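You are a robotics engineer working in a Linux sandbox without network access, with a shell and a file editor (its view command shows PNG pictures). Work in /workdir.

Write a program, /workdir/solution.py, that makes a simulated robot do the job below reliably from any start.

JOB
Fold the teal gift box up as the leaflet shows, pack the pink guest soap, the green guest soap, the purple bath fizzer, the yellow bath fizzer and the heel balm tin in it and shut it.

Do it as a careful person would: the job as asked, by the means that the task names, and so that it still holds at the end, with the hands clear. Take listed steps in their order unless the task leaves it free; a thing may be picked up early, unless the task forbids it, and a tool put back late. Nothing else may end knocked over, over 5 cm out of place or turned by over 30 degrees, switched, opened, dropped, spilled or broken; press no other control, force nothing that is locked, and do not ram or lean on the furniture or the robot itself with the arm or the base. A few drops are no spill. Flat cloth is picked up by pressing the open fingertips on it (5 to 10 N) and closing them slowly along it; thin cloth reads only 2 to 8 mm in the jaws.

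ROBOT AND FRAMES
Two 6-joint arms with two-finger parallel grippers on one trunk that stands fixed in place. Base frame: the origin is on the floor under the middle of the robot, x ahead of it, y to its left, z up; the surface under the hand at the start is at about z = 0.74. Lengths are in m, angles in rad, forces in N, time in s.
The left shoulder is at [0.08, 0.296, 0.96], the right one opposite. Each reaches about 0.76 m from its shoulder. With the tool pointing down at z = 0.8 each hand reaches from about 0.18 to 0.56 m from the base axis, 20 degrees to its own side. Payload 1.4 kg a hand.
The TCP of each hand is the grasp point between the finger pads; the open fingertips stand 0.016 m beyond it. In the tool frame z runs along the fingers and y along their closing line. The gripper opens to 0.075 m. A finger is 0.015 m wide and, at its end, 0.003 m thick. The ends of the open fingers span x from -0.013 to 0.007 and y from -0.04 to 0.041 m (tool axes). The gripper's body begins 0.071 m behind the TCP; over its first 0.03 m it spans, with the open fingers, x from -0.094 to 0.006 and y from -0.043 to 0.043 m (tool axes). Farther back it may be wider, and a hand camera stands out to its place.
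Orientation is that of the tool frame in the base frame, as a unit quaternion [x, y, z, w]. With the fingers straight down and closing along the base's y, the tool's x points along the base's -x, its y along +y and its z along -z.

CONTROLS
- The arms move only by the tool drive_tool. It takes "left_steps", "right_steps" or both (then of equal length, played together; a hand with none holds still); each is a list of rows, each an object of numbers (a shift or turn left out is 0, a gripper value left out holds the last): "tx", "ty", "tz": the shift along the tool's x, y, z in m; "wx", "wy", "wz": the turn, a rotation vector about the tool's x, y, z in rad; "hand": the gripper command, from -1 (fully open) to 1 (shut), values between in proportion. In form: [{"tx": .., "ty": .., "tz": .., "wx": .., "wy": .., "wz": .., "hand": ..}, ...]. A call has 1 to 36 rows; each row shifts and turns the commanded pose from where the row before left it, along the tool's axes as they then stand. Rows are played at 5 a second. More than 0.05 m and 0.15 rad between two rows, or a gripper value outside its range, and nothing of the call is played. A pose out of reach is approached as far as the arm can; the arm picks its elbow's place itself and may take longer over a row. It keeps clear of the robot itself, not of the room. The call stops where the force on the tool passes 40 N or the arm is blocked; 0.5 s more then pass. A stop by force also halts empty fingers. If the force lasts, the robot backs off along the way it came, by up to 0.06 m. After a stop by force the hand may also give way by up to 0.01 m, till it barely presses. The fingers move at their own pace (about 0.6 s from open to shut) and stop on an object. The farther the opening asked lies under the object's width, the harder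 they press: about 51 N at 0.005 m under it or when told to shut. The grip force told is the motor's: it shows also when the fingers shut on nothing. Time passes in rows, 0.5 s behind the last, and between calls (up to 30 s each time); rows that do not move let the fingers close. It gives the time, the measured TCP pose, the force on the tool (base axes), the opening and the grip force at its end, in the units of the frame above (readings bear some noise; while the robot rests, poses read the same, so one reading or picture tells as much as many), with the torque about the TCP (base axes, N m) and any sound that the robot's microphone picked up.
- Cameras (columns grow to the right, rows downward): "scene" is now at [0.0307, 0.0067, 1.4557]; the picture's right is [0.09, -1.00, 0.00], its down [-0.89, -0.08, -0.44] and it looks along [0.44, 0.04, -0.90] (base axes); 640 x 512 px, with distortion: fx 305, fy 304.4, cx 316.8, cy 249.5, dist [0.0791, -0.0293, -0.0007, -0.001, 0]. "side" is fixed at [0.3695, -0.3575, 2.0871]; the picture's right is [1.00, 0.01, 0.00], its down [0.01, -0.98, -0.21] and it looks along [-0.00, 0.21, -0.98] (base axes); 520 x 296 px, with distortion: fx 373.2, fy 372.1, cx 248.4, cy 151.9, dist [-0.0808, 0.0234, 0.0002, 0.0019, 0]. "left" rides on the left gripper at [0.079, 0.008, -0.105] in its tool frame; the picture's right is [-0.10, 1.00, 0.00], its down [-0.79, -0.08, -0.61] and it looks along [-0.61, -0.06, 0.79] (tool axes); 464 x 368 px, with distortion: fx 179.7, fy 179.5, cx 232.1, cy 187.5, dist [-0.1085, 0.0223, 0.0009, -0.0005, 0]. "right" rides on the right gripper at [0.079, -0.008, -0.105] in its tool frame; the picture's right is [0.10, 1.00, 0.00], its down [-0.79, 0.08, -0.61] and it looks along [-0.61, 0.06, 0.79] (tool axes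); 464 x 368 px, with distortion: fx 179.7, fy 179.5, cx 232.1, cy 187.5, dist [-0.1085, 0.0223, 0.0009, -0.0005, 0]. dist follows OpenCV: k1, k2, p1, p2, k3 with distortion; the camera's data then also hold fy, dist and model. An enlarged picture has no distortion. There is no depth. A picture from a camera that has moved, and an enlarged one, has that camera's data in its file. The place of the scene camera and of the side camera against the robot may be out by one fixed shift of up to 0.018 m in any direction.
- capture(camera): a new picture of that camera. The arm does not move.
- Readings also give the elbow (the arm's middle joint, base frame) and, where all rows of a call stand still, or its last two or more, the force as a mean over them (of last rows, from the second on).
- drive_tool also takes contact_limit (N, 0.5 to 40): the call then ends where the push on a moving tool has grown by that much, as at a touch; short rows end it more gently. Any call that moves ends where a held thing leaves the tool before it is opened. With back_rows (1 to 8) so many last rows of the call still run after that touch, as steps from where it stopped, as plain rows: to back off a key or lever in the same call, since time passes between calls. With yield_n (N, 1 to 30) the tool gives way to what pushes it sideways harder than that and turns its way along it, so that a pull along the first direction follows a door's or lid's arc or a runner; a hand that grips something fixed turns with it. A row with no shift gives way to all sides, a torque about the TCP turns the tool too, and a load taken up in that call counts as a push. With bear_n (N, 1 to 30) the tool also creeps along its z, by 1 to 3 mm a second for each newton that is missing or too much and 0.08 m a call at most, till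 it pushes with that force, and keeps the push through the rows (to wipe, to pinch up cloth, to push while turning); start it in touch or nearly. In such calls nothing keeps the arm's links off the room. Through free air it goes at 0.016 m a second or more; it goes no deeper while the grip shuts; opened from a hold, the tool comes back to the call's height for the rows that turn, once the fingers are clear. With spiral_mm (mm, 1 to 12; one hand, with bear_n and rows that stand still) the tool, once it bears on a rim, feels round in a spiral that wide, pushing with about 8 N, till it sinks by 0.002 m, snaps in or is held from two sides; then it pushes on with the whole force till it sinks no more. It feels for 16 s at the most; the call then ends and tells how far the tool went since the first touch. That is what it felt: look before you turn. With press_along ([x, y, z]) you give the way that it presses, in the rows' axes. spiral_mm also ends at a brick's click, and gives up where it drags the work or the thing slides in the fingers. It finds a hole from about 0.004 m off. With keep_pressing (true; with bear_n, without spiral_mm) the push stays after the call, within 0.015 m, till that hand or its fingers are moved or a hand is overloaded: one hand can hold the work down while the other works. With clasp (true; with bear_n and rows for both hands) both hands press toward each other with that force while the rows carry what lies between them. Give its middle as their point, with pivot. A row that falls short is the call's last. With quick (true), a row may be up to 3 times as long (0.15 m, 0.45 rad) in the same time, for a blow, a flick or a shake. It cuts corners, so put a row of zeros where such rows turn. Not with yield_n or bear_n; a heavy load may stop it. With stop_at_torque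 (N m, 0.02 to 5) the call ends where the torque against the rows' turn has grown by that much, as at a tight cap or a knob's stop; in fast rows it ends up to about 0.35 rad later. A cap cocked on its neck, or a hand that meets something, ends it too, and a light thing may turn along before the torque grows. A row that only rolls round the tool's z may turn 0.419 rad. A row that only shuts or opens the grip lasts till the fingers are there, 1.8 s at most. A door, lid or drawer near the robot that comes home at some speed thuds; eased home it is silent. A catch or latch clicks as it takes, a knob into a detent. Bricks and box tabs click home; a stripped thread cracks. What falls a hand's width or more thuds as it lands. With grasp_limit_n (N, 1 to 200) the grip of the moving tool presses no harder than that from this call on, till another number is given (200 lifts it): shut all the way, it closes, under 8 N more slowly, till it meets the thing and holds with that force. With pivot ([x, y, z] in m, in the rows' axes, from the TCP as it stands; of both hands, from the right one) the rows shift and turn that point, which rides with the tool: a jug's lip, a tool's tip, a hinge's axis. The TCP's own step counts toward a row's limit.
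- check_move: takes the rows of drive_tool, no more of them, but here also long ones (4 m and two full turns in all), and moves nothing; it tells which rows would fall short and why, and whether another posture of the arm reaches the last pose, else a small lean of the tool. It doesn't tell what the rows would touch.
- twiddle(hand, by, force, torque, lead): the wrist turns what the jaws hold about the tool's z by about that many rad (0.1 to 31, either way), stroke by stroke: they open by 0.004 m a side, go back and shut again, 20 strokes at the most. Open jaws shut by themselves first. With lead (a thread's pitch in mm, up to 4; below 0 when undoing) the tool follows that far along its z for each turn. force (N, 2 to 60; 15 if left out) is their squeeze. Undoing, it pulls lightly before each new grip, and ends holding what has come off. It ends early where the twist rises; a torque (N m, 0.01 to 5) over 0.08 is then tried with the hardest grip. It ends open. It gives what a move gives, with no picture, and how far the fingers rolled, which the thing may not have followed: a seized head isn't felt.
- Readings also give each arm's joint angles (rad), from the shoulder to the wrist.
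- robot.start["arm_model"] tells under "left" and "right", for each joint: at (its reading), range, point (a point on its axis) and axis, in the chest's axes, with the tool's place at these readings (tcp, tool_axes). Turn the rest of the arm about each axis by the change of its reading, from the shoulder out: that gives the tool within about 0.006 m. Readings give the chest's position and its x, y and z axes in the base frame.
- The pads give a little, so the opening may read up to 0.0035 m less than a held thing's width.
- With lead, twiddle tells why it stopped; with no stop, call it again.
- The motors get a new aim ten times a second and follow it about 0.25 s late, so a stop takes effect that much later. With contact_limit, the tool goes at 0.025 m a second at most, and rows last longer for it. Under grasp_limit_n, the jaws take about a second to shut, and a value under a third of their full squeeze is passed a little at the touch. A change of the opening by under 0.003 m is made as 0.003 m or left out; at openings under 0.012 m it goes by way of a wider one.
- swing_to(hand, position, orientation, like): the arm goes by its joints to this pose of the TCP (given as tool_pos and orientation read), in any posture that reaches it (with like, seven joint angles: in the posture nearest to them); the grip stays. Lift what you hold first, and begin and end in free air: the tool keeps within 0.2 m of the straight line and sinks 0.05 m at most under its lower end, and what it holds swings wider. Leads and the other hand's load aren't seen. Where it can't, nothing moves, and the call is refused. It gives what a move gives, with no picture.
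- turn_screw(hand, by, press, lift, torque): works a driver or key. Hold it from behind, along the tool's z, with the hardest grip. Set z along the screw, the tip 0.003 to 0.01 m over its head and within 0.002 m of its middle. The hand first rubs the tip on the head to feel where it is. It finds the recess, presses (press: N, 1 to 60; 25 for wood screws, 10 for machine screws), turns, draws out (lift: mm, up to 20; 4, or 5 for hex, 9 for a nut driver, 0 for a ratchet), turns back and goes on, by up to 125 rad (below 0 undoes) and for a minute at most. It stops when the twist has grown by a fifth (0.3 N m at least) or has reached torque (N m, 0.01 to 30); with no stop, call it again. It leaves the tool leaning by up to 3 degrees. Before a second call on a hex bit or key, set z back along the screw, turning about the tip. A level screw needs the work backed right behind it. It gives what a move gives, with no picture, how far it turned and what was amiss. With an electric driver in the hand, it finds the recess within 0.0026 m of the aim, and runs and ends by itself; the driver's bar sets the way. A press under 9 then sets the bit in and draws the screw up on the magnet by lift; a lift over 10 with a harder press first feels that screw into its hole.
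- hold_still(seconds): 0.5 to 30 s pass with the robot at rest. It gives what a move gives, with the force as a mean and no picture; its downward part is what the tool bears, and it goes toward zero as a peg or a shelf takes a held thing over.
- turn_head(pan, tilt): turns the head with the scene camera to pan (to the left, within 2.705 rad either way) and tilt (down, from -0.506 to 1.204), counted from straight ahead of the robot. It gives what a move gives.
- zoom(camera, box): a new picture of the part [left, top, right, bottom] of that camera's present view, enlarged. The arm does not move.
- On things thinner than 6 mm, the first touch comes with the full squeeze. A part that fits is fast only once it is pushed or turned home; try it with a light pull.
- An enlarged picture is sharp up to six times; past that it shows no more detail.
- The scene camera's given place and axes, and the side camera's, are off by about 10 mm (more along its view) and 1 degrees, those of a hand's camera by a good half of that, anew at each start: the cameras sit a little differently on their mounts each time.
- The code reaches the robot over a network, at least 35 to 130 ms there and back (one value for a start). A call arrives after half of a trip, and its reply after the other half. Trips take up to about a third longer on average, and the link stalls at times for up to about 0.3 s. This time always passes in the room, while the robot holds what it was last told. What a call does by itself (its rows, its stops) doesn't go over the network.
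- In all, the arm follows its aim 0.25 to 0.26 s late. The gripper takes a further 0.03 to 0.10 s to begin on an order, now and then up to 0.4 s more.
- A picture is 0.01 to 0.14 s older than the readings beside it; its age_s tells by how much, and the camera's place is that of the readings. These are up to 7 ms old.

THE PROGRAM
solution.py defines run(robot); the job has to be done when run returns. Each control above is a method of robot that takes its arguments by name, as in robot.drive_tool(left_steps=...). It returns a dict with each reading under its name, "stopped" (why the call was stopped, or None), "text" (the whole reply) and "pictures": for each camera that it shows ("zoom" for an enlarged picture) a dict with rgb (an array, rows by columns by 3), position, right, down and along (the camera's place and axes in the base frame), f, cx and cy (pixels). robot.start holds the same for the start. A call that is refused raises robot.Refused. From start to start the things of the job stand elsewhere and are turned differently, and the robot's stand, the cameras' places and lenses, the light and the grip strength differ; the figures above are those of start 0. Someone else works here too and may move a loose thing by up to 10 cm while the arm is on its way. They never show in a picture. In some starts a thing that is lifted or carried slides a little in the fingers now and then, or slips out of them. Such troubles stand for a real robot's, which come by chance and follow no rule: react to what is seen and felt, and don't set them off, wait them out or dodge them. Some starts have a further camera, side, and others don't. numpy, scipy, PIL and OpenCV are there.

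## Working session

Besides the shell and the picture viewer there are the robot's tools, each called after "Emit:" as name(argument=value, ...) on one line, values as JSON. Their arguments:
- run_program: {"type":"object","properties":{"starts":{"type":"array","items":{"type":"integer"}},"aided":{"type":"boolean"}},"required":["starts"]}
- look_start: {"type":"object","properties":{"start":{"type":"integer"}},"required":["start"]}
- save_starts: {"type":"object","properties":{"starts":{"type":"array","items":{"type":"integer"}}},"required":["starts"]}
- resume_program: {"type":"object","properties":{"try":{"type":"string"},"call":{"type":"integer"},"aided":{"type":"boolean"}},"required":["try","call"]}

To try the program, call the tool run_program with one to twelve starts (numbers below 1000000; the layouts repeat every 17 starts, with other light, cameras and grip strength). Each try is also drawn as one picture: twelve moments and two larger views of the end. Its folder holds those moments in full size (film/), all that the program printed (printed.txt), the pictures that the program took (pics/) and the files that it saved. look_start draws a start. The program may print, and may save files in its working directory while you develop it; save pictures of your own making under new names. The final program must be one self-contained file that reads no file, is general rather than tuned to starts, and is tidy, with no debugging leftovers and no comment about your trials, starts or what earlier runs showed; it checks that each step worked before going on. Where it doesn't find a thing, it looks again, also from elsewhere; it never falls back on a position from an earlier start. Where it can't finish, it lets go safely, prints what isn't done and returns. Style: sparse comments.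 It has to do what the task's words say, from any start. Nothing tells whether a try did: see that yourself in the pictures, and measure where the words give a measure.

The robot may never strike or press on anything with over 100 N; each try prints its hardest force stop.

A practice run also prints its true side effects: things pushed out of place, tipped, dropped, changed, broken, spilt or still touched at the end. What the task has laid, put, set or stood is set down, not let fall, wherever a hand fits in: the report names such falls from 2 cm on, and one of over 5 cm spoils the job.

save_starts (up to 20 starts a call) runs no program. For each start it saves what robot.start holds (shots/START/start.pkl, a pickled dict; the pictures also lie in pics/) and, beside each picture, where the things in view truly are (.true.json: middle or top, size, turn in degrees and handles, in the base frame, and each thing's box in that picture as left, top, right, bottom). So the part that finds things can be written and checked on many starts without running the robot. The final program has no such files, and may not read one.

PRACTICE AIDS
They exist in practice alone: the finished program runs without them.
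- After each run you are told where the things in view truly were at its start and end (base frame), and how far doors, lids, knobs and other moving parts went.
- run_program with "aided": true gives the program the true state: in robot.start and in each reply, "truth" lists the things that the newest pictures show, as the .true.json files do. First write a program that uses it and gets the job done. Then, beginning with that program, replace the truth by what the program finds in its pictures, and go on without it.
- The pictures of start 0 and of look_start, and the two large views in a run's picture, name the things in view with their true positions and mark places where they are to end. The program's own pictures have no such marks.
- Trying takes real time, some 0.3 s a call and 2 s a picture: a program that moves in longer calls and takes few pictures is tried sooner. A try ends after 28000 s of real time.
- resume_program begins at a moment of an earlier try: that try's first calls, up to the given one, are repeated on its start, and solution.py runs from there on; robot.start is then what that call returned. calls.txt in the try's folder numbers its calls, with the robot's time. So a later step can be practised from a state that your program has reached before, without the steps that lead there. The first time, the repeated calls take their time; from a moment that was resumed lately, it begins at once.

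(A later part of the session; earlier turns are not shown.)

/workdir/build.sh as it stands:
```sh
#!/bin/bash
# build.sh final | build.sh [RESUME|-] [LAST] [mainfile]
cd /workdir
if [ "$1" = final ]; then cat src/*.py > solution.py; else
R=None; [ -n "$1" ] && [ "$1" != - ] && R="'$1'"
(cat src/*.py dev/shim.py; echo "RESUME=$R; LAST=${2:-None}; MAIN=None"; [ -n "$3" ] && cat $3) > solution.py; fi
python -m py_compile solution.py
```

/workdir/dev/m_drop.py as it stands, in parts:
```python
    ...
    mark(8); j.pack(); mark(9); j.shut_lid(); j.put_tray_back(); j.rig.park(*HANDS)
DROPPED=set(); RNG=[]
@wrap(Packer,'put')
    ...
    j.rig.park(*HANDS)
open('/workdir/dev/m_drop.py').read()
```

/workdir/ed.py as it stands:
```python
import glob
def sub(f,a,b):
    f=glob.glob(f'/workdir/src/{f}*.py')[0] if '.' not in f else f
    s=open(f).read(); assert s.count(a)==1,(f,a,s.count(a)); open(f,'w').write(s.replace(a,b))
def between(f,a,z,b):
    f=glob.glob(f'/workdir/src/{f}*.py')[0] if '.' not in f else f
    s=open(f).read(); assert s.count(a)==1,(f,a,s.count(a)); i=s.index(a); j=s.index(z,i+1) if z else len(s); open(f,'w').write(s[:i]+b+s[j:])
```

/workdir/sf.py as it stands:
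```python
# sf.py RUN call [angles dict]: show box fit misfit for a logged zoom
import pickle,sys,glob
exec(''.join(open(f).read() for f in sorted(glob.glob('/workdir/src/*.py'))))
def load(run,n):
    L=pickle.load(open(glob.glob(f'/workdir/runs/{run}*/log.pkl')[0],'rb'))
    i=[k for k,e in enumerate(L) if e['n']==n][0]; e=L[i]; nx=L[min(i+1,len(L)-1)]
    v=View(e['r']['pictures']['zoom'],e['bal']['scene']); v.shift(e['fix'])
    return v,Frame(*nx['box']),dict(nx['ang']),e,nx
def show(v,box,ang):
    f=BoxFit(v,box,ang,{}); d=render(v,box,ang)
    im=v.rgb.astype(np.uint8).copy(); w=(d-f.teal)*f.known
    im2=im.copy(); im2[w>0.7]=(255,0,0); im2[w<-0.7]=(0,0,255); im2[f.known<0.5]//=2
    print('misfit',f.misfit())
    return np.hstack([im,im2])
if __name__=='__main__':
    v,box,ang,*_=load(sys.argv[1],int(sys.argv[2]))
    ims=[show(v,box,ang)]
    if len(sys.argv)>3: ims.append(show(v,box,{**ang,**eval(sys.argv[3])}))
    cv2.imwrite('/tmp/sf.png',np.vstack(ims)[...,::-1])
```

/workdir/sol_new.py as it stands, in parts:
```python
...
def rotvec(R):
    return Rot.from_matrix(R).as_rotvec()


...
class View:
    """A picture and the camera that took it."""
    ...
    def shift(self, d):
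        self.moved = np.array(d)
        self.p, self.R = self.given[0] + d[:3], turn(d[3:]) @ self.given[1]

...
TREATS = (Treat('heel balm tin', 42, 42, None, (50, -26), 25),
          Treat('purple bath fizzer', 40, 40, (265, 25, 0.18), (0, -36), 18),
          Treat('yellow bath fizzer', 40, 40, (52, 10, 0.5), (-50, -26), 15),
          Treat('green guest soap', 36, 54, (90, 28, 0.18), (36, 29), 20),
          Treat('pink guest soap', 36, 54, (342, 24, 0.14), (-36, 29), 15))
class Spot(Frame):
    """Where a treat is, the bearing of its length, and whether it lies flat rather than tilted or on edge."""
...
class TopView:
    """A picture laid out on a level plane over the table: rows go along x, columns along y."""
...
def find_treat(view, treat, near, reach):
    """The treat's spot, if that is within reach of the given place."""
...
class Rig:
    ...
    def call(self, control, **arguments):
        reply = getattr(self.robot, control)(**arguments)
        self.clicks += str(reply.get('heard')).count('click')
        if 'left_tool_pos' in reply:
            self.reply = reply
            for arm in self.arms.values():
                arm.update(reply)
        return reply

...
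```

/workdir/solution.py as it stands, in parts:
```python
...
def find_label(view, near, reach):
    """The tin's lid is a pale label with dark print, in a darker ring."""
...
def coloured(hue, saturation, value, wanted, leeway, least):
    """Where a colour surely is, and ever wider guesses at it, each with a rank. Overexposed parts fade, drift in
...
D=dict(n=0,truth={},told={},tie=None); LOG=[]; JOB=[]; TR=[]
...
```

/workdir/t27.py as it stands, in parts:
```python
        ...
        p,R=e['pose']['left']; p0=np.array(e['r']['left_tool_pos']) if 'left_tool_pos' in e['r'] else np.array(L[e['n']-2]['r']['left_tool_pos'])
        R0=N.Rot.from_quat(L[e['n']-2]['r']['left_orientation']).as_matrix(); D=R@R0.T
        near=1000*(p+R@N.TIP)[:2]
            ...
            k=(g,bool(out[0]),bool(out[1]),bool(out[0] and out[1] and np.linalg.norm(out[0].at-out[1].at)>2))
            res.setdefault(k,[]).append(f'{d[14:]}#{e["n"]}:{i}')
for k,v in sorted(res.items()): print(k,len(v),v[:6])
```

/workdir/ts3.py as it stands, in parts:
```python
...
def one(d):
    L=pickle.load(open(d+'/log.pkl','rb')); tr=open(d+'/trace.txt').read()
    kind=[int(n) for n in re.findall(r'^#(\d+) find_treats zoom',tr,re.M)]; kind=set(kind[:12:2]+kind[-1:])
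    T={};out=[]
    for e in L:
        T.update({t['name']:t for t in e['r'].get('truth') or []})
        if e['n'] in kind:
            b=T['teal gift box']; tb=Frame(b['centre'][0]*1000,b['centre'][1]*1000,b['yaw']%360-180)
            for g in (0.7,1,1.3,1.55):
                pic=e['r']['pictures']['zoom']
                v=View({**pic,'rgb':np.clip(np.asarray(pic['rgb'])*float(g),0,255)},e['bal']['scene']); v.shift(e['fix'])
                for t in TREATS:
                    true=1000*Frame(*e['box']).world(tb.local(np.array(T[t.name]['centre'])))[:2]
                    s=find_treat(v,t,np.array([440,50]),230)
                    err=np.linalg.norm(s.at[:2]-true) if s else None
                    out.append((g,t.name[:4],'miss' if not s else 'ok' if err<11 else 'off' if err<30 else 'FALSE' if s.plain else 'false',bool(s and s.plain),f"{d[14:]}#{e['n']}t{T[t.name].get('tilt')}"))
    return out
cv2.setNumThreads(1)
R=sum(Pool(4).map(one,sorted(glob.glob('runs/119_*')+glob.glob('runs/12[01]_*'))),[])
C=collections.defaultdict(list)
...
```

View /tmp/m.png

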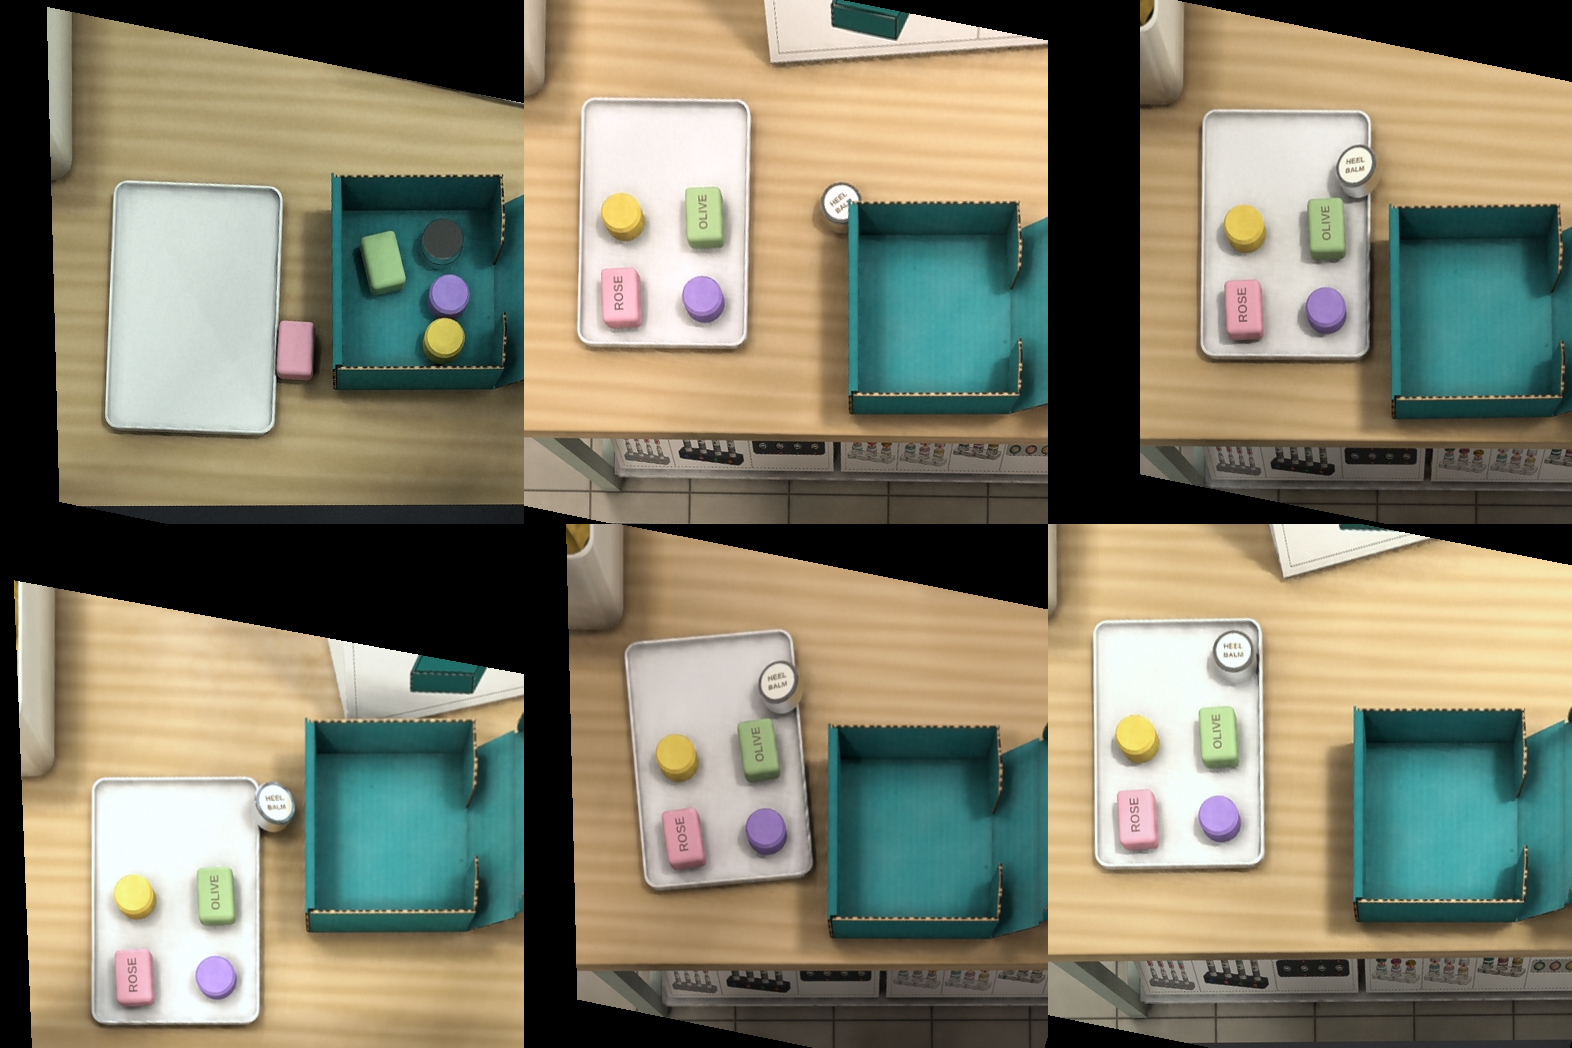

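```bash
cd /workdir; python - <<'E'
from ed import *
between('50',"def find_label(","def coloured(",'''def find_label(view, near, reach):
    """The tin's lid is a colourless label with dark print, in a darker ring."""
    top = TopView(view, 1, 21, near - reach - 22, near + reach + 22)
    light = np.log(top.rgb.min(2) + 8)
    tint = cv2.blur(np.ptp(np.log(np.minimum(top.rgb, view.white) + 8), axis=2), (27, 27))
    x, y = np.mgrid[-22:23, -22:23]
    radius, sector = np.hypot(x, y), np.degrees(np.arctan2(y, x)) % 360 // 45

    def mean(inner, outer, part=True):
        kernel = np.float32((radius >= inner) & (radius <= outer) & part)
        return cv2.filter2D(light, -1, kernel / kernel.sum())

    label = np.array([mean(13.5, 16.5, sector == k) for k in range(8)])
    ring = np.array([mean(18, 20.5, sector == k) for k in range(8)])
    score = np.minimum(label - ring, 0.5).mean(0) - label.std(0) + 2 * np.minimum(label.mean(0) - mean(0, 10), 0.08)
    score -= np.maximum(tint - 0.1, 0)
    cell = np.unravel_index(score.argmax(), score.shape)
    return Spot(*top.points[cell]) if score[cell] > (0.38 if reach > 30 else 0.25) else None


''')
E
./build.sh final; cp solution.py sol_new.py; sed -i 's/(0.7,1,1.3,1.55)/(1,1.3)/g' ts3.py; python ts3.py
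cat > t28.py <<'E'
import pickle,glob,re,numpy as np,sol_113 as O,sol_new as N
res={}
for d in sorted(glob.glob('runs/119_*')):
    L=pickle.load(open(d+'/log.pkl','rb')); tr=open(d+'/trace.txt').read()
    K={int(n):t for t,n in re.findall(r'GRASP (\w+).*\n(?:#.*\n)*?#(\d+) pick capture',tr)}
    for e in L:
        if e['n'] not in K: continue
        i=[t.name[:3] for t in N.TREATS].index(K[e['n']]); pic=e['r']['pictures']['left']
        p,R=e['pose']['left']; p0=np.array(L[e['n']-2]['r']['left_tool_pos'])
        R0=N.Rot.from_quat(L[e['n']-2]['r']['left_orientation']).as_matrix(); D=R@R0.T
        near=1000*(p+R@N.TIP)[:2]; out=[]
        for S in (O,N):
            v=S.View(pic,e['bal']['left']); v.shift(np.r_[p+D@(v.given[0]-p0)-v.given[0],N.rotvec(D)])
            s=S.find_treat(v,S.TREATS[i],near,18); out.append(s if getattr(s,'flat',1) else None)
        k=(i==0,bool(out[0]),bool(out[1]),bool(out[0] and out[1] and np.linalg.norm(out[0].at-out[1].at)>2))
        res.setdefault(k,[]).append(f'{d[14:]}#{e["n"]}:{i}')
for k,v in sorted(res.items()): print(k,len(v),v[:5])
E
python t28.py
```

```text
(1, 'FALSE', 'pink') 1 ['339#607t0']
(1, 'miss', 'gree') 3 ['325#485t0', '325#416t0', '325#452t0']
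(1, 'miss', 'heel') 1 ['330#445t0']
(1, 'off', 'yell') 3 ['325#485t0', '325#416t0', '325#452t0']
(1, 'ok', '') 357 
(1.3, 'FALSE', 'heel') 4 ['325#516t180', '325#543t180', '325#571t180', '325#638t180']
(1.3, 'FALSE', 'pink') 1 ['339#607t0']
(1.3, 'miss', 'gree') 3 ['325#485t0', '336#538t0', '325#416t0']
(1.3, 'miss', 'heel') 3 ['330#445t0', '336#61t0', '336#456t21']
(1.3, 'miss', 'pink') 5 ['330#445t0', '330#502t0', '330#533t0', '330#566t0']
(1.3, 'miss', 'purp') 1 ['336#507t180']
(1.3, 'miss', 'yell') 1 ['329#578t0']
(1.3, 'off', 'yell') 3 ['325#485t0', '325#416t0', '325#452t0']
(1.3, 'ok', '') 344 
tin by label {1: 0.9795918367346939, 1.3: 0.9591836734693877}
(False, False, False, False) 13 ['311#625:3', '329#542:1', '329#552:1', '330#586:3', '335#633:4']
(False, True, False, False) 8 ['311#538:1', '311#566:2', '311#598:3', '311#608:3', '311#674:4']
(False, True, True, False) 58 ['311#523:1', '311#554:2', '311#583:3', '311#661:4', '325#447:1']
(True, False, False, False) 5 ['330#464:0', '330#490:0', '336#461:0', '336#471:0', '341#482:0']
(True, False, True, False) 2 ['325#432:0', '326#502:0']
(True, True, False, False) 2 ['311#506:0', '335#479:0']
(True, True, True, False) 14 ['311#492:0', '311#643:0', '325#418:0', '326#488:0', '329#485:0']
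```

```bash
cd /workdir; cat >> t28.py <<'E'
E
sed -i 's/^        res.setdefault/        if out[0] and not out[1]:\n            s=N.find_treat(v,N.TREATS[i],near,29); T={}\n            for x in L[:e["n"]]: T.update({t["name"]:t for t in x["r"].get("truth") or []})\n            print(d[14:],e["n"],i,(out[0].at[:2]-near).round(),s and ((s.at[:2]-near).round(),s.flat),T[N.TREATS[i].name].get("tilt"),T[N.TREATS[i].name]["centre"][2])\n        res.setdefault/' t28.py; python t28.py | head -10
```

```text
311 506 0 [ 15. -16.] None 13 0.757
311 538 1 [ -7. -27.] (array([ -7., -27.]), np.True_) 151 0.76
311 566 2 [ -7. -24.] (array([ -7., -24.]), np.True_) 28 0.757
311 598 3 [-13. -27.] None 61 0.761
311 608 3 [-10. -27.] None 61 0.761
311 674 4 [ -9. -24.] (array([ -9., -24.]), np.True_) 29 0.759
335 479 0 [-5. -5.] None 15 0.758
341 583 3 [-20. -27.] (array([-20., -27.]), np.True_) 90 0.761
341 600 3 [-22. -29.] (array([-28., -28.]), np.True_) 90 0.761
341 635 3 [-20. -30.] None 90 0.761
```

```bash
cd /workdir; python - <<'E'
s=open('dev/m_drop.py').read()
open('dev/m_drop.py','w').write(open('dev/plant.py').read()+s[s.index('DROPPED=set()'):])
E
./build.sh - None dev/m_drop.py; tail -7 solution.py
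```

```text
    raise Snag('test drop')
def MAIN(j):
    RNG.append(np.random.default_rng(int(1e4*abs(sum(j.rig.robot.start['right_tool_pos'])))))
    for k,(name,step) in enumerate(j.steps()):
        j.work_through(step); mark(k+1)
    j.rig.park(*HANDS)
open('/workdir/dev/m_drop.py').read()
```

Emit:
run_program(starts=[341,326,339,349,1033,1049,1010,1013], aided=true)

```text
start 341: the program ran to its end; ended at 397 s after 221 calls; force stops 2, the hardest at 46 N; side effects: gift tray was pushed out of place; picture: runs/122_start341/film.png
truly, at the start (base frame, m): teal gift box middle [0.427, -0.32, 0.741], turned 178.0 degrees; pink guest soap middle [0.6, -0.019, 0.753], turned 95.0 degrees; teal gift box inside top [0.427, -0.322, 0.743], turned 178.0 degrees; green guest soap middle [0.516, 0.061, 0.753], turned 95.0 degrees; purple bath fizzer middle [0.598, 0.063, 0.753], turned 92.0 degrees; yellow bath fizzer middle [0.518, -0.021, 0.753], turned 92.0 degrees; heel balm tin middle [0.437, 0.017, 0.753], turned 92.0 degrees; teal gift box right side middle [0.31, -0.315, 0.741], turned to 0.0 degrees (shut 90.0, open 0.0); teal gift box right front ear middle [0.315, -0.208, 0.741], turned to -0.0 degrees (shut 90.0, open 0.0); teal gift box front wall middle [0.432, -0.213, 0.741], turned to -0.0 degrees (shut 90.0, open 0.0); teal gift box wall top middle [0.433, -0.184, 0.741], turned to -0.0 degrees (shut 90.0, open 0.0); teal gift box inner wall middle [0.434, -0.156, 0.741], turned to -0.0 degrees (shut 90.0, open 0.0); teal gift box right back ear middle [0.306, -0.422, 0.741], turned to 0.0 degrees (shut 90.0, open 0.0); teal gift box back wall middle [0.423, -0.427, 0.741], turned to -0.0 degrees (shut 90.0, open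 0.0); soap tray middle [0.519, 0.019, 0.745], turned 92.0 degrees; teal gift box left side middle [0.544, -0.325, 0.741], turned to 0.0 degrees (shut 90.0, open 0.0)
truly, at the end (base frame, m): teal gift box middle [0.328, -0.226, 0.742], turned -180.0 degrees; pink guest soap middle [0.539, 0.052, 0.753], turned 93.0 degrees; teal gift box inside top [0.328, -0.227, 0.743], turned -180.0 degrees; green guest soap middle [0.457, 0.133, 0.753], turned 93.0 degrees; purple bath fizzer middle [0.539, 0.134, 0.753], turned 90.0 degrees; yellow bath fizzer middle [0.457, 0.051, 0.753], turned 90.0 degrees; heel balm tin middle [0.377, 0.091, 0.753], turned 90.0 degrees; teal gift box lid flap middle [0.328, -0.532, 0.742], turned to 0.5 degrees (shut 90.0, open 0.0); teal gift box lid middle [0.328, -0.435, 0.741], turned to 0.0 degrees (shut 90.0, open 0.0); teal gift box right lid wing middle [0.222, -0.438, 0.742], turned to 0.8 degrees (shut 90.0, open 0.0); teal gift box left lid wing middle [0.435, -0.438, 0.742], turned to 0.1 degrees (shut 90.0, open 0.0); teal gift box right back ear middle [0.229, -0.332, 0.766], turned to -9.1 degrees (shut 90.0, open 0.0); teal gift box back wall middle [0.328, -0.333, 0.742], turned to -0.0 degrees (shut 90.0, open 0.0); teal gift box left back ear middle [0.425, -0.332, 0.767], turned to -6.2 degrees (shut 90.0, open 0.0); soap tray middle [0.459, 0.091, 0.745], turned 90.0 degrees; teal gift box right side middle [0.233, -0.226, 0.767], turned to 82.6 degrees (shut 90.0, open 0.0)
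truly, parts that move: teal gift box right side turns from 90 (shut) to 0 (open) degrees: 0 at the start, 0 to 146.7 on the way, 82.6 at the end; teal gift box right front ear turns from 90 (shut) to 0 (open) degrees: -0 at the start, -24.1 to -0 on the way, -8.9 at the end; teal gift box front wall turns from 90 (shut) to 0 (open) degrees: -0 at the start, -0.1 to 1 on the way, 0.9 at the end; teal gift box wall top turns from 90 (shut) to 0 (open) degrees: -0 at the start, -0.4 to 2.8 on the way, -0.4 at the end; teal gift box inner wall turns from 90 (shut) to 0 (open) degrees: -0 at the start, -0 to 44.9 on the way, 20.1 at the end; teal gift box right back ear turns from 90 (shut) to 0 (open) degrees: 0 at the start, -24.4 to 0 on the way, -9.1 at the end; teal gift box back wall turns from 90 (shut) to 0 (open) degrees: -0 at the start, -0.5 to 0.6 on the way, -0 at the end; teal gift box left side turns from 90 (shut) to 0 (open) degrees: 0 at the start, 0 to 144.9 on the way, 84.4 at the end
1@61 2@68 3@173 GAVE UP 221 Stuck('the near front ear does not stay in')

start 326: the program ran to its end; ended at 1395 s after 700 calls; force stops 0; side effects: gift soap green was dropped, not set down; green guest soap was let fall 7 cm into its place; picture: runs/122_start326/film.png
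truly, at the start (base frame, m): teal gift box middle [0.299, -0.21, 0.741], turned 177.0 degrees; pink guest soap middle [0.466, 0.097, 0.753], turned 99.0 degrees; teal gift box inside top [0.299, -0.212, 0.743], turned 177.0 degrees; green guest soap middle [0.376, 0.17, 0.753], turned 99.0 degrees; purple bath fizzer middle [0.458, 0.179, 0.753], turned 96.0 degrees; yellow bath fizzer middle [0.385, 0.089, 0.753], turned 96.0 degrees; heel balm tin middle [0.301, 0.12, 0.753], turned 96.0 degrees; teal gift box front wall middle [0.305, -0.103, 0.741], turned to -0.0 degrees (shut 90.0, open 0.0); teal gift box left front ear middle [0.422, -0.11, 0.741], turned to -0.0 degrees (shut 90.0, open 0.0); teal gift box left side middle [0.416, -0.217, 0.741], turned to 0.0 degrees (shut 90.0, open 0.0); teal gift box wall top middle [0.307, -0.074, 0.741], turned to -0.0 degrees (shut 90.0, open 0.0); teal gift box inner wall middle [0.309, -0.046, 0.741], turned to -0.0 degrees (shut 90.0, open 0.0); teal gift box left back ear middle [0.41, -0.324, 0.741], turned to 0.0 degrees (shut 90.0, open 0.0); teal gift box back wall middle [0.293, -0.317, 0.741], turned to -0.0 degrees (shut 90.0, open 0.0); teal gift box right front ear middle [0.189, -0.096, 0.741], turned to -0.0 degrees (shut 90.0, open 0.0); teal gift box right side middle [0.182, -0.203, 0.741], turned to 0.0 degrees (shut 90.0, open 0.0)
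truly, at the end (base frame, m): teal gift box middle [0.398, -0.087, 0.741], turned 180.0 degrees; pink guest soap middle [0.35, -0.063, 0.752], turned -85.0 degrees; teal gift box inside top [0.398, -0.089, 0.743], turned 180.0 degrees; green guest soap middle [0.426, -0.06, 0.752], turned 101.0 degrees; purple bath fizzer middle [0.399, -0.123, 0.752], turned 157.0 degrees; yellow bath fizzer middle [0.349, -0.112, 0.763], turned -119.0 degrees; heel balm tin middle [0.446, -0.115, 0.752], turned -85.0 degrees; soap tray middle [0.383, 0.129, 0.745], turned 96.0 degrees; yellow t-shirt middle [0.609, 0.349, 0.782], its own corners (two of the hem, then the upper outer ends) [[0.609, 0.423, 0.745], [0.623, 0.35, 0.745], [0.516, 0.296, 0.745], [0.694, 0.399, 0.745]], the middle of its top edge [0.6, 0.27, 0.751], 19% lying open; small washing basket middle [0.61, 0.35, 0.782], turned 180.0 degrees; teal gift box wall top middle [0.399, -0.009, 0.792], turned to 94.0 degrees (shut 90.0, open 0.0); teal gift box right front ear middle [0.336, -0.008, 0.767], turned to 89.6 degrees (shut 90.0, open 0.0); teal gift box front wall middle [0.399, -0.005, 0.767], turned to 89.5 degrees (shut 90.0, open 0.0); teal gift box inner wall middle [0.399, -0.012, 0.767], turned to 85.2 degrees (shut 90.0, open 0.0); teal gift box lid flap middle [0.399, -0.017, 0.765], turned to 85.0 degrees (shut 90.0, open 0.0); teal gift box left front ear middle [0.461, -0.009, 0.767], turned to 89.6 degrees (shut 90.0, open 0.0)
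truly, parts that move: teal gift box front wall turns from 90 (shut) to 0 (open) degrees: -0 at the start, -0.1 to 91.2 on the way, 89.5 at the end; teal gift box left front ear turns from 90 (shut) to 0 (open) degrees: -0 at the start, -8.8 to 149.7 on the way, 89.6 at the end; teal gift box left side turns from 90 (shut) to 0 (open) degrees: 0 at the start, 0 to 140.4 on the way, 90.3 at the end; teal gift box wall top turns from 90 (shut) to 0 (open) degrees: -0 at the start, -0.4 to 97.1 on the way, 94 at the end; teal gift box inner wall turns from 90 (shut) to 0 (open) degrees: -0 at the start, -0 to 108.5 on the way, 85.2 at the end; teal gift box left back ear turns from 90 (shut) to 0 (open) degrees: 0 at the start, -9 to 149.3 on the way, 89.5 at the end; teal gift box back wall turns from 90 (shut) to 0 (open) degrees: -0 at the start, -0.2 to 90.5 on the way, 87.7 at the end; teal gift box right front ear turns from 90 (shut) to 0 (open) degrees: -0 at the start, -8 to 150.4 on the way, 89.6 at the end
1@61 2@62 3@171 4@215 5@234 6@270 7@421 8@448 9@653 10@698 11@700

start 339: the program ran to its end; ended at 1287 s after 660 calls; force stops 0; side effects: gift tray was pushed out of place; pink guest soap was let fall 3 cm into its place; green guest soap was let fall 4 cm into its place; picture: runs/122_start339/film.png
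truly, at the start (base frame, m): teal gift box middle [0.395, -0.282, 0.741], turned 162.0 degrees; pink guest soap middle [0.309, 0.174, 0.753], turned -89.0 degrees; teal gift box inside top [0.395, -0.284, 0.743], turned 162.0 degrees; green guest soap middle [0.388, 0.089, 0.753], turned -89.0 degrees; purple bath fizzer middle [0.306, 0.093, 0.753], turned -92.0 degrees; yellow bath fizzer middle [0.391, 0.171, 0.753], turned -92.0 degrees; heel balm tin middle [0.469, 0.128, 0.753], turned -92.0 degrees; soap tray middle [0.388, 0.131, 0.745], turned -92.0 degrees; teal gift box right front ear middle [0.316, -0.144, 0.741], turned to -0.0 degrees (shut 90.0, open 0.0); teal gift box right side middle [0.284, -0.247, 0.741], turned to 0.0 degrees (shut 90.0, open 0.0); teal gift box front wall middle [0.428, -0.18, 0.741], turned to -0.0 degrees (shut 90.0, open 0.0); teal gift box wall top middle [0.437, -0.152, 0.741], turned to -0.0 degrees (shut 90.0, open 0.0); teal gift box inner wall middle [0.445, -0.125, 0.741], turned to -0.0 degrees (shut 90.0, open 0.0); teal gift box right back ear middle [0.251, -0.348, 0.741], turned to 0.0 degrees (shut 90.0, open 0.0); teal gift box back wall middle [0.363, -0.384, 0.741], turned to -0.0 degrees (shut 90.0, open 0.0); teal gift box left front ear middle [0.539, -0.215, 0.741], turned to -0.0 degrees (shut 90.0, open 0.0)
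truly, at the end (base frame, m): teal gift box middle [0.4, -0.115, 0.741], turned 175.0 degrees; teal gift box inside top [0.399, -0.117, 0.743], turned 175.0 degrees; green guest soap middle [0.452, -0.074, 0.761], turned 75.0 degrees; purple bath fizzer middle [0.395, -0.149, 0.752], turned -37.0 degrees; yellow bath fizzer middle [0.35, -0.139, 0.752], turned -34.0 degrees; heel balm tin middle [0.44, -0.141, 0.752], turned -94.0 degrees; teal gift box lid flap middle [0.38, -0.345, 0.897], turned to 57.7 degrees (shut 90.0, open 0.0); teal gift box right lid wing middle [0.303, -0.275, 0.842], turned to 101.8 degrees (shut 90.0, open 0.0); teal gift box lid middle [0.384, -0.292, 0.825], turned to 2.5 degrees (shut 90.0, open 0.0); teal gift box left lid wing middle [0.47, -0.289, 0.842], turned to 95.7 degrees (shut 90.0, open 0.0); yellow t-shirt middle [0.659, 0.349, 0.782], its own corners (two of the hem, then the upper outer ends) [[0.659, 0.423, 0.745], [0.673, 0.35, 0.745], [0.566, 0.296, 0.745], [0.744, 0.399, 0.745]], the middle of its top edge [0.65, 0.27, 0.751], 19% lying open; small washing basket middle [0.66, 0.35, 0.782], turned 180.0 degrees; soap tray middle [0.42, 0.004, 0.784], turned -85.0 degrees; teal gift box back wall middle [0.391, -0.216, 0.758], turned to 39.5 degrees (shut 90.0, open 0.0); teal gift box right back ear middle [0.33, -0.189, 0.767], turned to 86.7 degrees (shut 90.0, open 0.0); teal gift box right front ear middle [0.344, -0.032, 0.767], turned to 89.6 degrees (shut 90.0, open 0.0)
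truly, parts that move: teal gift box right front ear turns from 90 (shut) to 0 (open) degrees: -0 at the start, -6.8 to 149.7 on the way, 89.6 at the end; teal gift box right side turns from 90 (shut) to 0 (open) degrees: 0 at the start, 0 to 139.4 on the way, 90.3 at the end; teal gift box front wall turns from 90 (shut) to 0 (open) degrees: -0 at the start, -0.1 to 90.6 on the way, 89.5 at the end; teal gift box wall top turns from 90 (shut) to 0 (open) degrees: -0 at the start, -1.4 to 97.1 on the way, 93.3 at the end; teal gift box inner wall turns from 90 (shut) to 0 (open) degrees: -0 at the start, -0 to 109.4 on the way, 85.9 at the end; teal gift box right back ear turns from 90 (shut) to 0 (open) degrees: 0 at the start, -6.9 to 147.5 on the way, 86.7 at the end; teal gift box back wall turns from 90 (shut) to 0 (open) degrees: -0 at the start, -0.8 to 41.1 on the way, 39.5 at the end; teal gift box left front ear turns from 90 (shut) to 0 (open) degrees: -0 at the start, -13.7 to 148.6 on the way, 89.6 at the end
1@61 2@62 3@184 4@228 5@248 6@283 7@417 8@443 GAVE UP 660 Stuck('the pink guest soap is not in sight')

start 349: the program ran to its end; ended at 1573 s after 841 calls; force stops 0; side effects: none; picture: runs/122_start349/film.png
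truly, at the start (base frame, m): teal gift box middle [0.463, -0.099, 0.741], turned -150.0 degrees; pink guest soap middle [0.41, 0.27, 0.753], turned -87.0 degrees; teal gift box inside top [0.464, -0.1, 0.743], turned -150.0 degrees; green guest soap middle [0.492, 0.188, 0.753], turned -87.0 degrees; purple bath fizzer middle [0.41, 0.188, 0.753], turned -90.0 degrees; yellow bath fizzer middle [0.492, 0.27, 0.753], turned -90.0 degrees; heel balm tin middle [0.572, 0.23, 0.753], turned -90.0 degrees; teal gift box right front ear middle [0.308, -0.064, 0.741], turned to -0.0 degrees (shut 90.0, open 0.0); teal gift box right side middle [0.361, -0.157, 0.741], turned to 0.0 degrees (shut 90.0, open 0.0); teal gift box front wall middle [0.409, -0.006, 0.741], turned to -0.0 degrees (shut 90.0, open 0.0); teal gift box wall top middle [0.395, 0.019, 0.741], turned to -0.0 degrees (shut 90.0, open 0.0); teal gift box inner wall middle [0.381, 0.044, 0.741], turned to -0.0 degrees (shut 90.0, open 0.0); teal gift box right back ear middle [0.415, -0.249, 0.741], turned to 0.0 degrees (shut 90.0, open 0.0); soap tray middle [0.49, 0.23, 0.745], turned -90.0 degrees; teal gift box left front ear middle [0.511, 0.053, 0.741], turned to -0.0 degrees (shut 90.0, open 0.0); teal gift box back wall middle [0.517, -0.191, 0.741], turned to -0.0 degrees (shut 90.0, open 0.0)
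truly, at the end (base frame, m): teal gift box middle [0.404, -0.075, 0.741], turned -176.0 degrees; pink guest soap middle [0.356, -0.053, 0.77], turned -177.0 degrees; teal gift box inside top [0.404, -0.076, 0.743], turned -176.0 degrees; green guest soap middle [0.435, -0.048, 0.752], turned -87.0 degrees; purple bath fizzer middle [0.402, -0.108, 0.752], turned -39.0 degrees; yellow bath fizzer middle [0.361, -0.103, 0.752], turned -25.0 degrees; heel balm tin middle [0.45, -0.098, 0.752], turned -83.0 degrees; soap tray middle [0.49, 0.23, 0.745], turned -90.0 degrees; teal gift box wall top middle [0.398, 0.004, 0.792], turned to 92.1 degrees (shut 90.0, open 0.0); teal gift box right front ear middle [0.336, -0.001, 0.767], turned to 89.6 degrees (shut 90.0, open 0.0); teal gift box front wall middle [0.398, 0.007, 0.767], turned to 89.4 degrees (shut 90.0, open 0.0); teal gift box lid flap middle [0.399, -0.005, 0.781], turned to 89.7 degrees (shut 90.0, open 0.0); teal gift box inner wall middle [0.399, 0.0, 0.767], turned to 87.1 degrees (shut 90.0, open 0.0); teal gift box left front ear middle [0.461, 0.008, 0.767], turned to 89.6 degrees (shut 90.0, open 0.0)
truly, parts that move: teal gift box right front ear turns from 90 (shut) to 0 (open) degrees: -0 at the start, -5.2 to 150.5 on the way, 89.6 at the end; teal gift box right side turns from 90 (shut) to 0 (open) degrees: 0 at the start, 0 to 138.3 on the way, 89.7 at the end; teal gift box front wall turns from 90 (shut) to 0 (open) degrees: -0 at the start, -0.2 to 90.7 on the way, 89.4 at the end; teal gift box wall top turns from 90 (shut) to 0 (open) degrees: -0 at the start, -0.4 to 97.1 on the way, 92.1 at the end; teal gift box inner wall turns from 90 (shut) to 0 (open) degrees: -0 at the start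, -0 to 110.3 on the way, 87.1 at the end; teal gift box right back ear turns from 90 (shut) to 0 (open) degrees: 0 at the start, -5.4 to 147.5 on the way, 89.4 at the end; teal gift box left front ear turns from 90 (shut) to 0 (open) degrees: -0 at the start, -16.4 to 150.4 on the way, 89.6 at the end; teal gift box back wall turns from 90 (shut) to 0 (open) degrees: -0 at the start, -0.1 to 90.5 on the way, 87.3 at the end
1@61 2@62 3@163 4@209 5@235 6@270 7@410 8@445 9@732 GAVE UP 841 Stuck('the lid does not stay shut')

start 1033: the program ran to its end; ended at 1278 s after 657 calls; force stops 1, the hardest at 40 N; side effects: gift soap pink was dropped, not set down; pink guest soap was let fall 7 cm into its place; picture: runs/122_start1033/film.png
truly, at the start (base frame, m): teal gift box middle [0.317, -0.194, 0.741], turned -158.0 degrees; pink guest soap middle [0.26, 0.17, 0.753], turned -87.0 degrees; teal gift box inside top [0.318, -0.195, 0.743], turned -158.0 degrees; green guest soap middle [0.342, 0.088, 0.753], turned -87.0 degrees; purple bath fizzer middle [0.26, 0.088, 0.753], turned -90.0 degrees; yellow bath fizzer middle [0.342, 0.17, 0.753], turned -90.0 degrees; heel balm tin middle [0.422, 0.13, 0.753], turned -90.0 degrees; soap tray middle [0.34, 0.13, 0.745], turned -90.0 degrees; teal gift box front wall middle [0.276, -0.095, 0.741], turned to -0.0 degrees (shut 90.0, open 0.0); teal gift box wall top middle [0.265, -0.068, 0.741], turned to -0.0 degrees (shut 90.0, open 0.0); teal gift box inner wall middle [0.255, -0.042, 0.741], turned to -0.0 degrees (shut 90.0, open 0.0); teal gift box right front ear middle [0.168, -0.139, 0.741], turned to -0.0 degrees (shut 90.0, open 0.0); teal gift box left front ear middle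 [0.385, -0.05, 0.741], turned to -0.0 degrees (shut 90.0, open 0.0); teal gift box right side middle [0.209, -0.238, 0.741], turned to 0.0 degrees (shut 90.0, open 0.0); teal gift box left side middle [0.426, -0.149, 0.741], turned to 0.0 degrees (shut 90.0, open 0.0); teal gift box back wall middle [0.358, -0.293, 0.741], turned to -0.0 degrees (shut 90.0, open 0.0)
truly, at the end (base frame, m): teal gift box middle [0.398, -0.076, 0.741], turned -179.0 degrees; pink guest soap middle [0.354, -0.054, 0.752], turned -90.0 degrees; teal gift box inside top [0.398, -0.078, 0.743], turned -179.0 degrees; green guest soap middle [0.432, -0.048, 0.752], turned -89.0 degrees; purple bath fizzer middle [0.399, -0.112, 0.752], turned -59.0 degrees; yellow bath fizzer middle [0.344, -0.1, 0.752], turned -75.0 degrees; heel balm tin middle [0.449, -0.103, 0.752], turned -124.0 degrees; soap tray middle [0.339, 0.129, 0.745], turned -90.0 degrees; yellow t-shirt middle [0.609, 0.35, 0.782], its own corners (two of the hem, then the upper outer ends) [[0.609, 0.423, 0.745], [0.623, 0.35, 0.745], [0.516, 0.296, 0.745], [0.694, 0.399, 0.745]], the middle of its top edge [0.6, 0.27, 0.751], 19% lying open; small washing basket middle [0.61, 0.35, 0.782], turned -180.0 degrees; teal gift box wall top middle [0.397, 0.002, 0.792], turned to 91.8 degrees (shut 90.0, open 0.0); teal gift box right front ear middle [0.335, 0.002, 0.767], turned to 89.6 degrees (shut 90.0, open 0.0); teal gift box front wall middle [0.397, 0.006, 0.767], turned to 89.4 degrees (shut 90.0, open 0.0); teal gift box inner wall middle [0.397, -0.002, 0.767], turned to 87.4 degrees (shut 90.0, open 0.0); teal gift box lid flap middle [0.397, -0.006, 0.765], turned to 86.2 degrees (shut 90.0, open 0.0)
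truly, parts that move: teal gift box front wall turns from 90 (shut) to 0 (open) degrees: -0 at the start, -0.1 to 91.1 on the way, 89.4 at the end; teal gift box wall top turns from 90 (shut) to 0 (open) degrees: -0 at the start, -0.2 to 96.8 on the way, 91.8 at the end; teal gift box inner wall turns from 90 (shut) to 0 (open) degrees: -0 at the start, -0 to 107.6 on the way, 87.4 at the end; teal gift box right front ear turns from 90 (shut) to 0 (open) degrees: -0 at the start, -13.2 to 149.3 on the way, 89.6 at the end; teal gift box left front ear turns from 90 (shut) to 0 (open) degrees: -0 at the start, -10.5 to 148.9 on the way, 89.6 at the end; teal gift box right side turns from 90 (shut) to 0 (open) degrees: 0 at the start, 0 to 142.5 on the way, 89.6 at the end; teal gift box left side turns from 90 (shut) to 0 (open) degrees: 0 at the start, 0 to 141.2 on the way, 90.3 at the end; teal gift box back wall turns from 90 (shut) to 0 (open) degrees: -0 at the start, -0.6 to 90.5 on the way, 88.7 at the end
1@61 2@62 3@165 4@211 5@229 6@264 7@412 8@439 9@608 10@655 11@657

start 1049: the program ran to its end; ended at 400 s after 220 calls; force stops 1, the hardest at 40 N; side effects: gift box on the floor; picture: runs/122_start1049/film.png
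truly, at the start (base frame, m): teal gift box middle [0.471, -0.276, 0.741], turned 179.0 degrees; pink guest soap middle [0.41, 0.12, 0.753], turned -87.0 degrees; teal gift box inside top [0.471, -0.278, 0.743], turned 179.0 degrees; green guest soap middle [0.492, 0.038, 0.753], turned -87.0 degrees; purple bath fizzer middle [0.41, 0.038, 0.753], turned -90.0 degrees; yellow bath fizzer middle [0.492, 0.12, 0.753], turned -90.0 degrees; heel balm tin middle [0.572, 0.08, 0.753], turned -90.0 degrees; teal gift box right front ear middle [0.356, -0.167, 0.741], turned to -0.0 degrees (shut 90.0, open 0.0); teal gift box right side middle [0.354, -0.275, 0.741], turned to 0.0 degrees (shut 90.0, open 0.0); teal gift box front wall middle [0.473, -0.169, 0.741], turned to -0.0 degrees (shut 90.0, open 0.0); teal gift box wall top middle [0.473, -0.14, 0.741], turned to -0.0 degrees (shut 90.0, open 0.0); teal gift box inner wall middle [0.474, -0.112, 0.741], turned to -0.0 degrees (shut 90.0, open 0.0); teal gift box right back ear middle [0.352, -0.381, 0.741], turned to 0.0 degrees (shut 90.0, open 0.0); teal gift box back wall middle [0.469, -0.384, 0.741], turned to -0.0 degrees (shut 90.0, open 0.0); teal gift box left front ear middle [0.59, -0.171, 0.741], turned to -0.0 degrees (shut 90.0, open 0.0); teal gift box left side middle [0.588, -0.278, 0.741], turned to 0.0 degrees (shut 90.0, open 0.0)
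truly, at the end (base frame, m): teal gift box middle [0.002, -0.35, 0.002], turned -89.0 degrees; pink guest soap middle [0.388, 0.137, 0.753], turned -86.0 degrees; green guest soap middle [0.472, 0.055, 0.753], turned -86.0 degrees; purple bath fizzer middle [0.39, 0.054, 0.753], turned -89.0 degrees; yellow bath fizzer middle [0.471, 0.138, 0.753], turned -89.0 degrees; heel balm tin middle [0.551, 0.099, 0.753], turned -89.0 degrees; soap tray middle [0.469, 0.097, 0.745], turned -89.0 degrees
truly, parts that move: teal gift box right front ear turns from 90 (shut) to 0 (open) degrees: -0 at the start, -11.7 to 82.2 on the way, 37.9 at the end; teal gift box right side turns from 90 (shut) to 0 (open) degrees: 0 at the start, 0 to 141.8 on the way, 91.9 at the end; teal gift box front wall turns from 90 (shut) to 0 (open) degrees: -0 at the start, -1 to 1 on the way, -1 at the end; teal gift box wall top turns from 90 (shut) to 0 (open) degrees: -0 at the start, -1.1 to 3.4 on the way, -1.1 at the end; teal gift box inner wall turns from 90 (shut) to 0 (open) degrees: -0 at the start, -0 to 44.6 on the way, 13.7 at the end; teal gift box right back ear turns from 90 (shut) to 0 (open) degrees: 0 at the start, -11.9 to 0.1 on the way, -1.2 at the end; teal gift box back wall turns from 90 (shut) to 0 (open) degrees: -0 at the start, -1.5 to 0.3 on the way, -1.5 at the end; teal gift box left front ear turns from 90 (shut) to 0 (open) degrees: -0 at the start, -11.7 to 149.6 on the way, 86.5 at the end
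1@61 2@68 3@178 GAVE UP 220 Stuck('the near front ear does not stay in')

start 1010: the program ran to its end; ended at 1528 s after 766 calls; force stops 0; side effects: pink guest soap was let fall 5 cm into its place; picture: runs/122_start1010/film.png
truly, at the start (base frame, m): teal gift box middle [0.474, -0.176, 0.741], turned -172.0 degrees; pink guest soap middle [0.41, 0.22, 0.753], turned -87.0 degrees; teal gift box inside top [0.474, -0.177, 0.743], turned -172.0 degrees; green guest soap middle [0.492, 0.138, 0.753], turned -87.0 degrees; purple bath fizzer middle [0.41, 0.138, 0.753], turned -90.0 degrees; yellow bath fizzer middle [0.492, 0.22, 0.753], turned -90.0 degrees; heel balm tin middle [0.572, 0.18, 0.753], turned -90.0 degrees; teal gift box right front ear middle [0.342, -0.087, 0.741], turned to -0.0 degrees (shut 90.0, open 0.0); teal gift box right side middle [0.358, -0.193, 0.741], turned to 0.0 degrees (shut 90.0, open 0.0); teal gift box wall top middle [0.454, -0.041, 0.741], turned to -0.0 degrees (shut 90.0, open 0.0); teal gift box front wall middle [0.458, -0.07, 0.741], turned to -0.0 degrees (shut 90.0, open 0.0); teal gift box inner wall middle [0.449, -0.013, 0.741], turned to -0.0 degrees (shut 90.0, open 0.0); soap tray middle [0.49, 0.18, 0.745], turned -90.0 degrees; teal gift box right back ear middle [0.374, -0.299, 0.741], turned to 0.0 degrees (shut 90.0, open 0.0); teal gift box left front ear middle [0.574, -0.052, 0.741], turned to -0.0 degrees (shut 90.0, open 0.0); teal gift box back wall middle [0.489, -0.282, 0.741], turned to -0.0 degrees (shut 90.0, open 0.0)
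truly, at the end (base frame, m): teal gift box middle [0.4, -0.105, 0.741], turned 176.0 degrees; pink guest soap middle [0.364, -0.081, 0.752], turned -76.0 degrees; teal gift box inside top [0.4, -0.106, 0.743], turned 176.0 degrees; green guest soap middle [0.438, -0.07, 0.752], turned 87.0 degrees; purple bath fizzer middle [0.401, -0.139, 0.752], turned -32.0 degrees; yellow bath fizzer middle [0.352, -0.126, 0.752], turned -30.0 degrees; heel balm tin middle [0.451, -0.135, 0.752], turned -108.0 degrees; soap tray middle [0.49, 0.18, 0.745], turned -90.0 degrees; teal gift box right front ear middle [0.344, -0.022, 0.767], turned to 89.6 degrees (shut 90.0, open 0.0); teal gift box wall top middle [0.406, -0.026, 0.792], turned to 92.8 degrees (shut 90.0, open 0.0); teal gift box front wall middle [0.406, -0.023, 0.767], turned to 89.5 degrees (shut 90.0, open 0.0); teal gift box inner wall middle [0.406, -0.03, 0.767], turned to 86.4 degrees (shut 90.0, open 0.0); teal gift box lid flap middle [0.405, -0.034, 0.766], turned to 85.4 degrees (shut 90.0, open 0.0); teal gift box left front ear middle [0.468, -0.031, 0.767], turned to 89.6 degrees (shut 90.0, open 0.0); teal gift box right back ear middle [0.332, -0.178, 0.767], turned to 89.5 degrees (shut 90.0, open 0.0); teal gift box back wall middle [0.395, -0.187, 0.767], turned to 87.7 degrees (shut 90.0, open 0.0)
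truly, parts that move: teal gift box right front ear turns from 90 (shut) to 0 (open) degrees: -0 at the start, -6 to 149.9 on the way, 89.6 at the end; teal gift box right side turns from 90 (shut) to 0 (open) degrees: 0 at the start, 0 to 138.9 on the way, 89.6 at the end; teal gift box wall top turns from 90 (shut) to 0 (open) degrees: -0 at the start, -0.4 to 94.1 on the way, 92.8 at the end; teal gift box front wall turns from 90 (shut) to 0 (open) degrees: -0 at the start, -0.1 to 90.9 on the way, 89.5 at the end; teal gift box inner wall turns from 90 (shut) to 0 (open) degrees: -0 at the start, -0 to 107.2 on the way, 86.4 at the end; teal gift box right back ear turns from 90 (shut) to 0 (open) degrees: 0 at the start, -6.1 to 148.7 on the way, 89.5 at the end; teal gift box left front ear turns from 90 (shut) to 0 (open) degrees: -0 at the start, -14.3 to 149.7 on the way, 89.6 at the end; teal gift box back wall turns from 90 (shut) to 0 (open) degrees: -0 at the start, -0.3 to 90.5 on the way, 87.7 at the end
1@61 2@62 3@161 4@204 5@223 6@259 7@392 8@419 9@716 10@764 11@766

start 1013: the program ran to its end; ended at 1236 s after 646 calls; force stops 0; side effects: gift balm was dropped, not set down; pink guest soap was let fall 5 cm into its place; heel balm tin was let fall 6 cm into its place; picture: runs/122_start1013/film.png
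truly, at the start (base frame, m): teal gift box middle [0.466, -0.238, 0.741], turned -172.0 degrees; pink guest soap middle [0.394, 0.106, 0.753], turned -85.0 degrees; teal gift box inside top [0.466, -0.24, 0.743], turned -172.0 degrees; green guest soap middle [0.479, 0.027, 0.753], turned -85.0 degrees; purple bath fizzer middle [0.397, 0.024, 0.753], turned -88.0 degrees; yellow bath fizzer middle [0.475, 0.109, 0.753], turned -88.0 degrees; heel balm tin middle [0.557, 0.072, 0.753], turned -88.0 degrees; teal gift box right front ear middle [0.335, -0.148, 0.741], turned to -0.0 degrees (shut 90.0, open 0.0); teal gift box right side middle [0.35, -0.254, 0.741], turned to 0.0 degrees (shut 90.0, open 0.0); teal gift box front wall middle [0.451, -0.132, 0.741], turned to -0.0 degrees (shut 90.0, open 0.0); teal gift box wall top middle [0.447, -0.103, 0.741], turned to -0.0 degrees (shut 90.0, open 0.0); teal gift box inner wall middle [0.443, -0.075, 0.741], turned to -0.0 degrees (shut 90.0, open 0.0); teal gift box right back ear middle [0.365, -0.36, 0.741], turned to 0.0 degrees (shut 90.0, open 0.0); teal gift box back wall middle [0.481, -0.344, 0.741], turned to -0.0 degrees (shut 90.0, open 0.0); teal gift box left front ear middle [0.567, -0.115, 0.741], turned to -0.0 degrees (shut 90.0, open 0.0); teal gift box left side middle [0.582, -0.221, 0.741], turned to 0.0 degrees (shut 90.0, open 0.0)
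truly, at the end (base frame, m): teal gift box middle [0.395, -0.09, 0.741], turned -180.0 degrees; pink guest soap middle [0.355, -0.063, 0.752], turned 91.0 degrees; teal gift box inside top [0.395, -0.092, 0.743], turned -180.0 degrees; green guest soap middle [0.422, -0.061, 0.752], turned 92.0 degrees; purple bath fizzer middle [0.388, -0.121, 0.752], turned -21.0 degrees; yellow bath fizzer middle [0.345, -0.116, 0.752], turned -26.0 degrees; heel balm tin middle [0.508, -0.028, 0.749], turned -171.0 degrees; teal gift box lid flap middle [0.397, -0.325, 0.893], turned to 58.6 degrees (shut 90.0, open 0.0); teal gift box right lid wing middle [0.313, -0.261, 0.84], turned to 101.7 degrees (shut 90.0, open 0.0); teal gift box lid middle [0.396, -0.27, 0.823], turned to -0.1 degrees (shut 90.0, open 0.0); teal gift box left lid wing middle [0.479, -0.259, 0.84], turned to 101.8 degrees (shut 90.0, open 0.0); soap tray middle [0.462, 0.102, 0.745], turned -88.0 degrees; teal gift box wall top middle [0.394, -0.012, 0.792], turned to 92.1 degrees (shut 90.0, open 0.0); teal gift box right front ear middle [0.332, -0.012, 0.767], turned to 89.6 degrees (shut 90.0, open 0.0); teal gift box front wall middle [0.394, -0.008, 0.767], turned to 89.4 degrees (shut 90.0, open 0.0); teal gift box back wall middle [0.396, -0.191, 0.758], turned to 39.9 degrees (shut 90.0, open 0.0)
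truly, parts that move: teal gift box right front ear turns from 90 (shut) to 0 (open) degrees: -0 at the start, -4 to 148.8 on the way, 89.6 at the end; teal gift box right side turns from 90 (shut) to 0 (open) degrees: 0 at the start, 0 to 137.4 on the way, 89.7 at the end; teal gift box front wall turns from 90 (shut) to 0 (open) degrees: -0 at the start, -0.1 to 91.1 on the way, 89.4 at the end; teal gift box wall top turns from 90 (shut) to 0 (open) degrees: -0 at the start, -1.3 to 101.2 on the way, 92.1 at the end; teal gift box inner wall turns from 90 (shut) to 0 (open) degrees: -0 at the start, -0.1 to 110.4 on the way, 87.1 at the end; teal gift box right back ear turns from 90 (shut) to 0 (open) degrees: 0 at the start, -4.1 to 149.1 on the way, 86.3 at the end; teal gift box back wall turns from 90 (shut) to 0 (open) degrees: -0 at the start, -0.3 to 40.7 on the way, 39.9 at the end; teal gift box left front ear turns from 90 (shut) to 0 (open) degrees: -0 at the start, -16 to 149.3 on the way, 89.6 at the end
1@61 2@69 3@178 4@230 5@248 6@284 7@447 8@475 GAVE UP 646 Stuck('the heel balm tin is not in sight')
```

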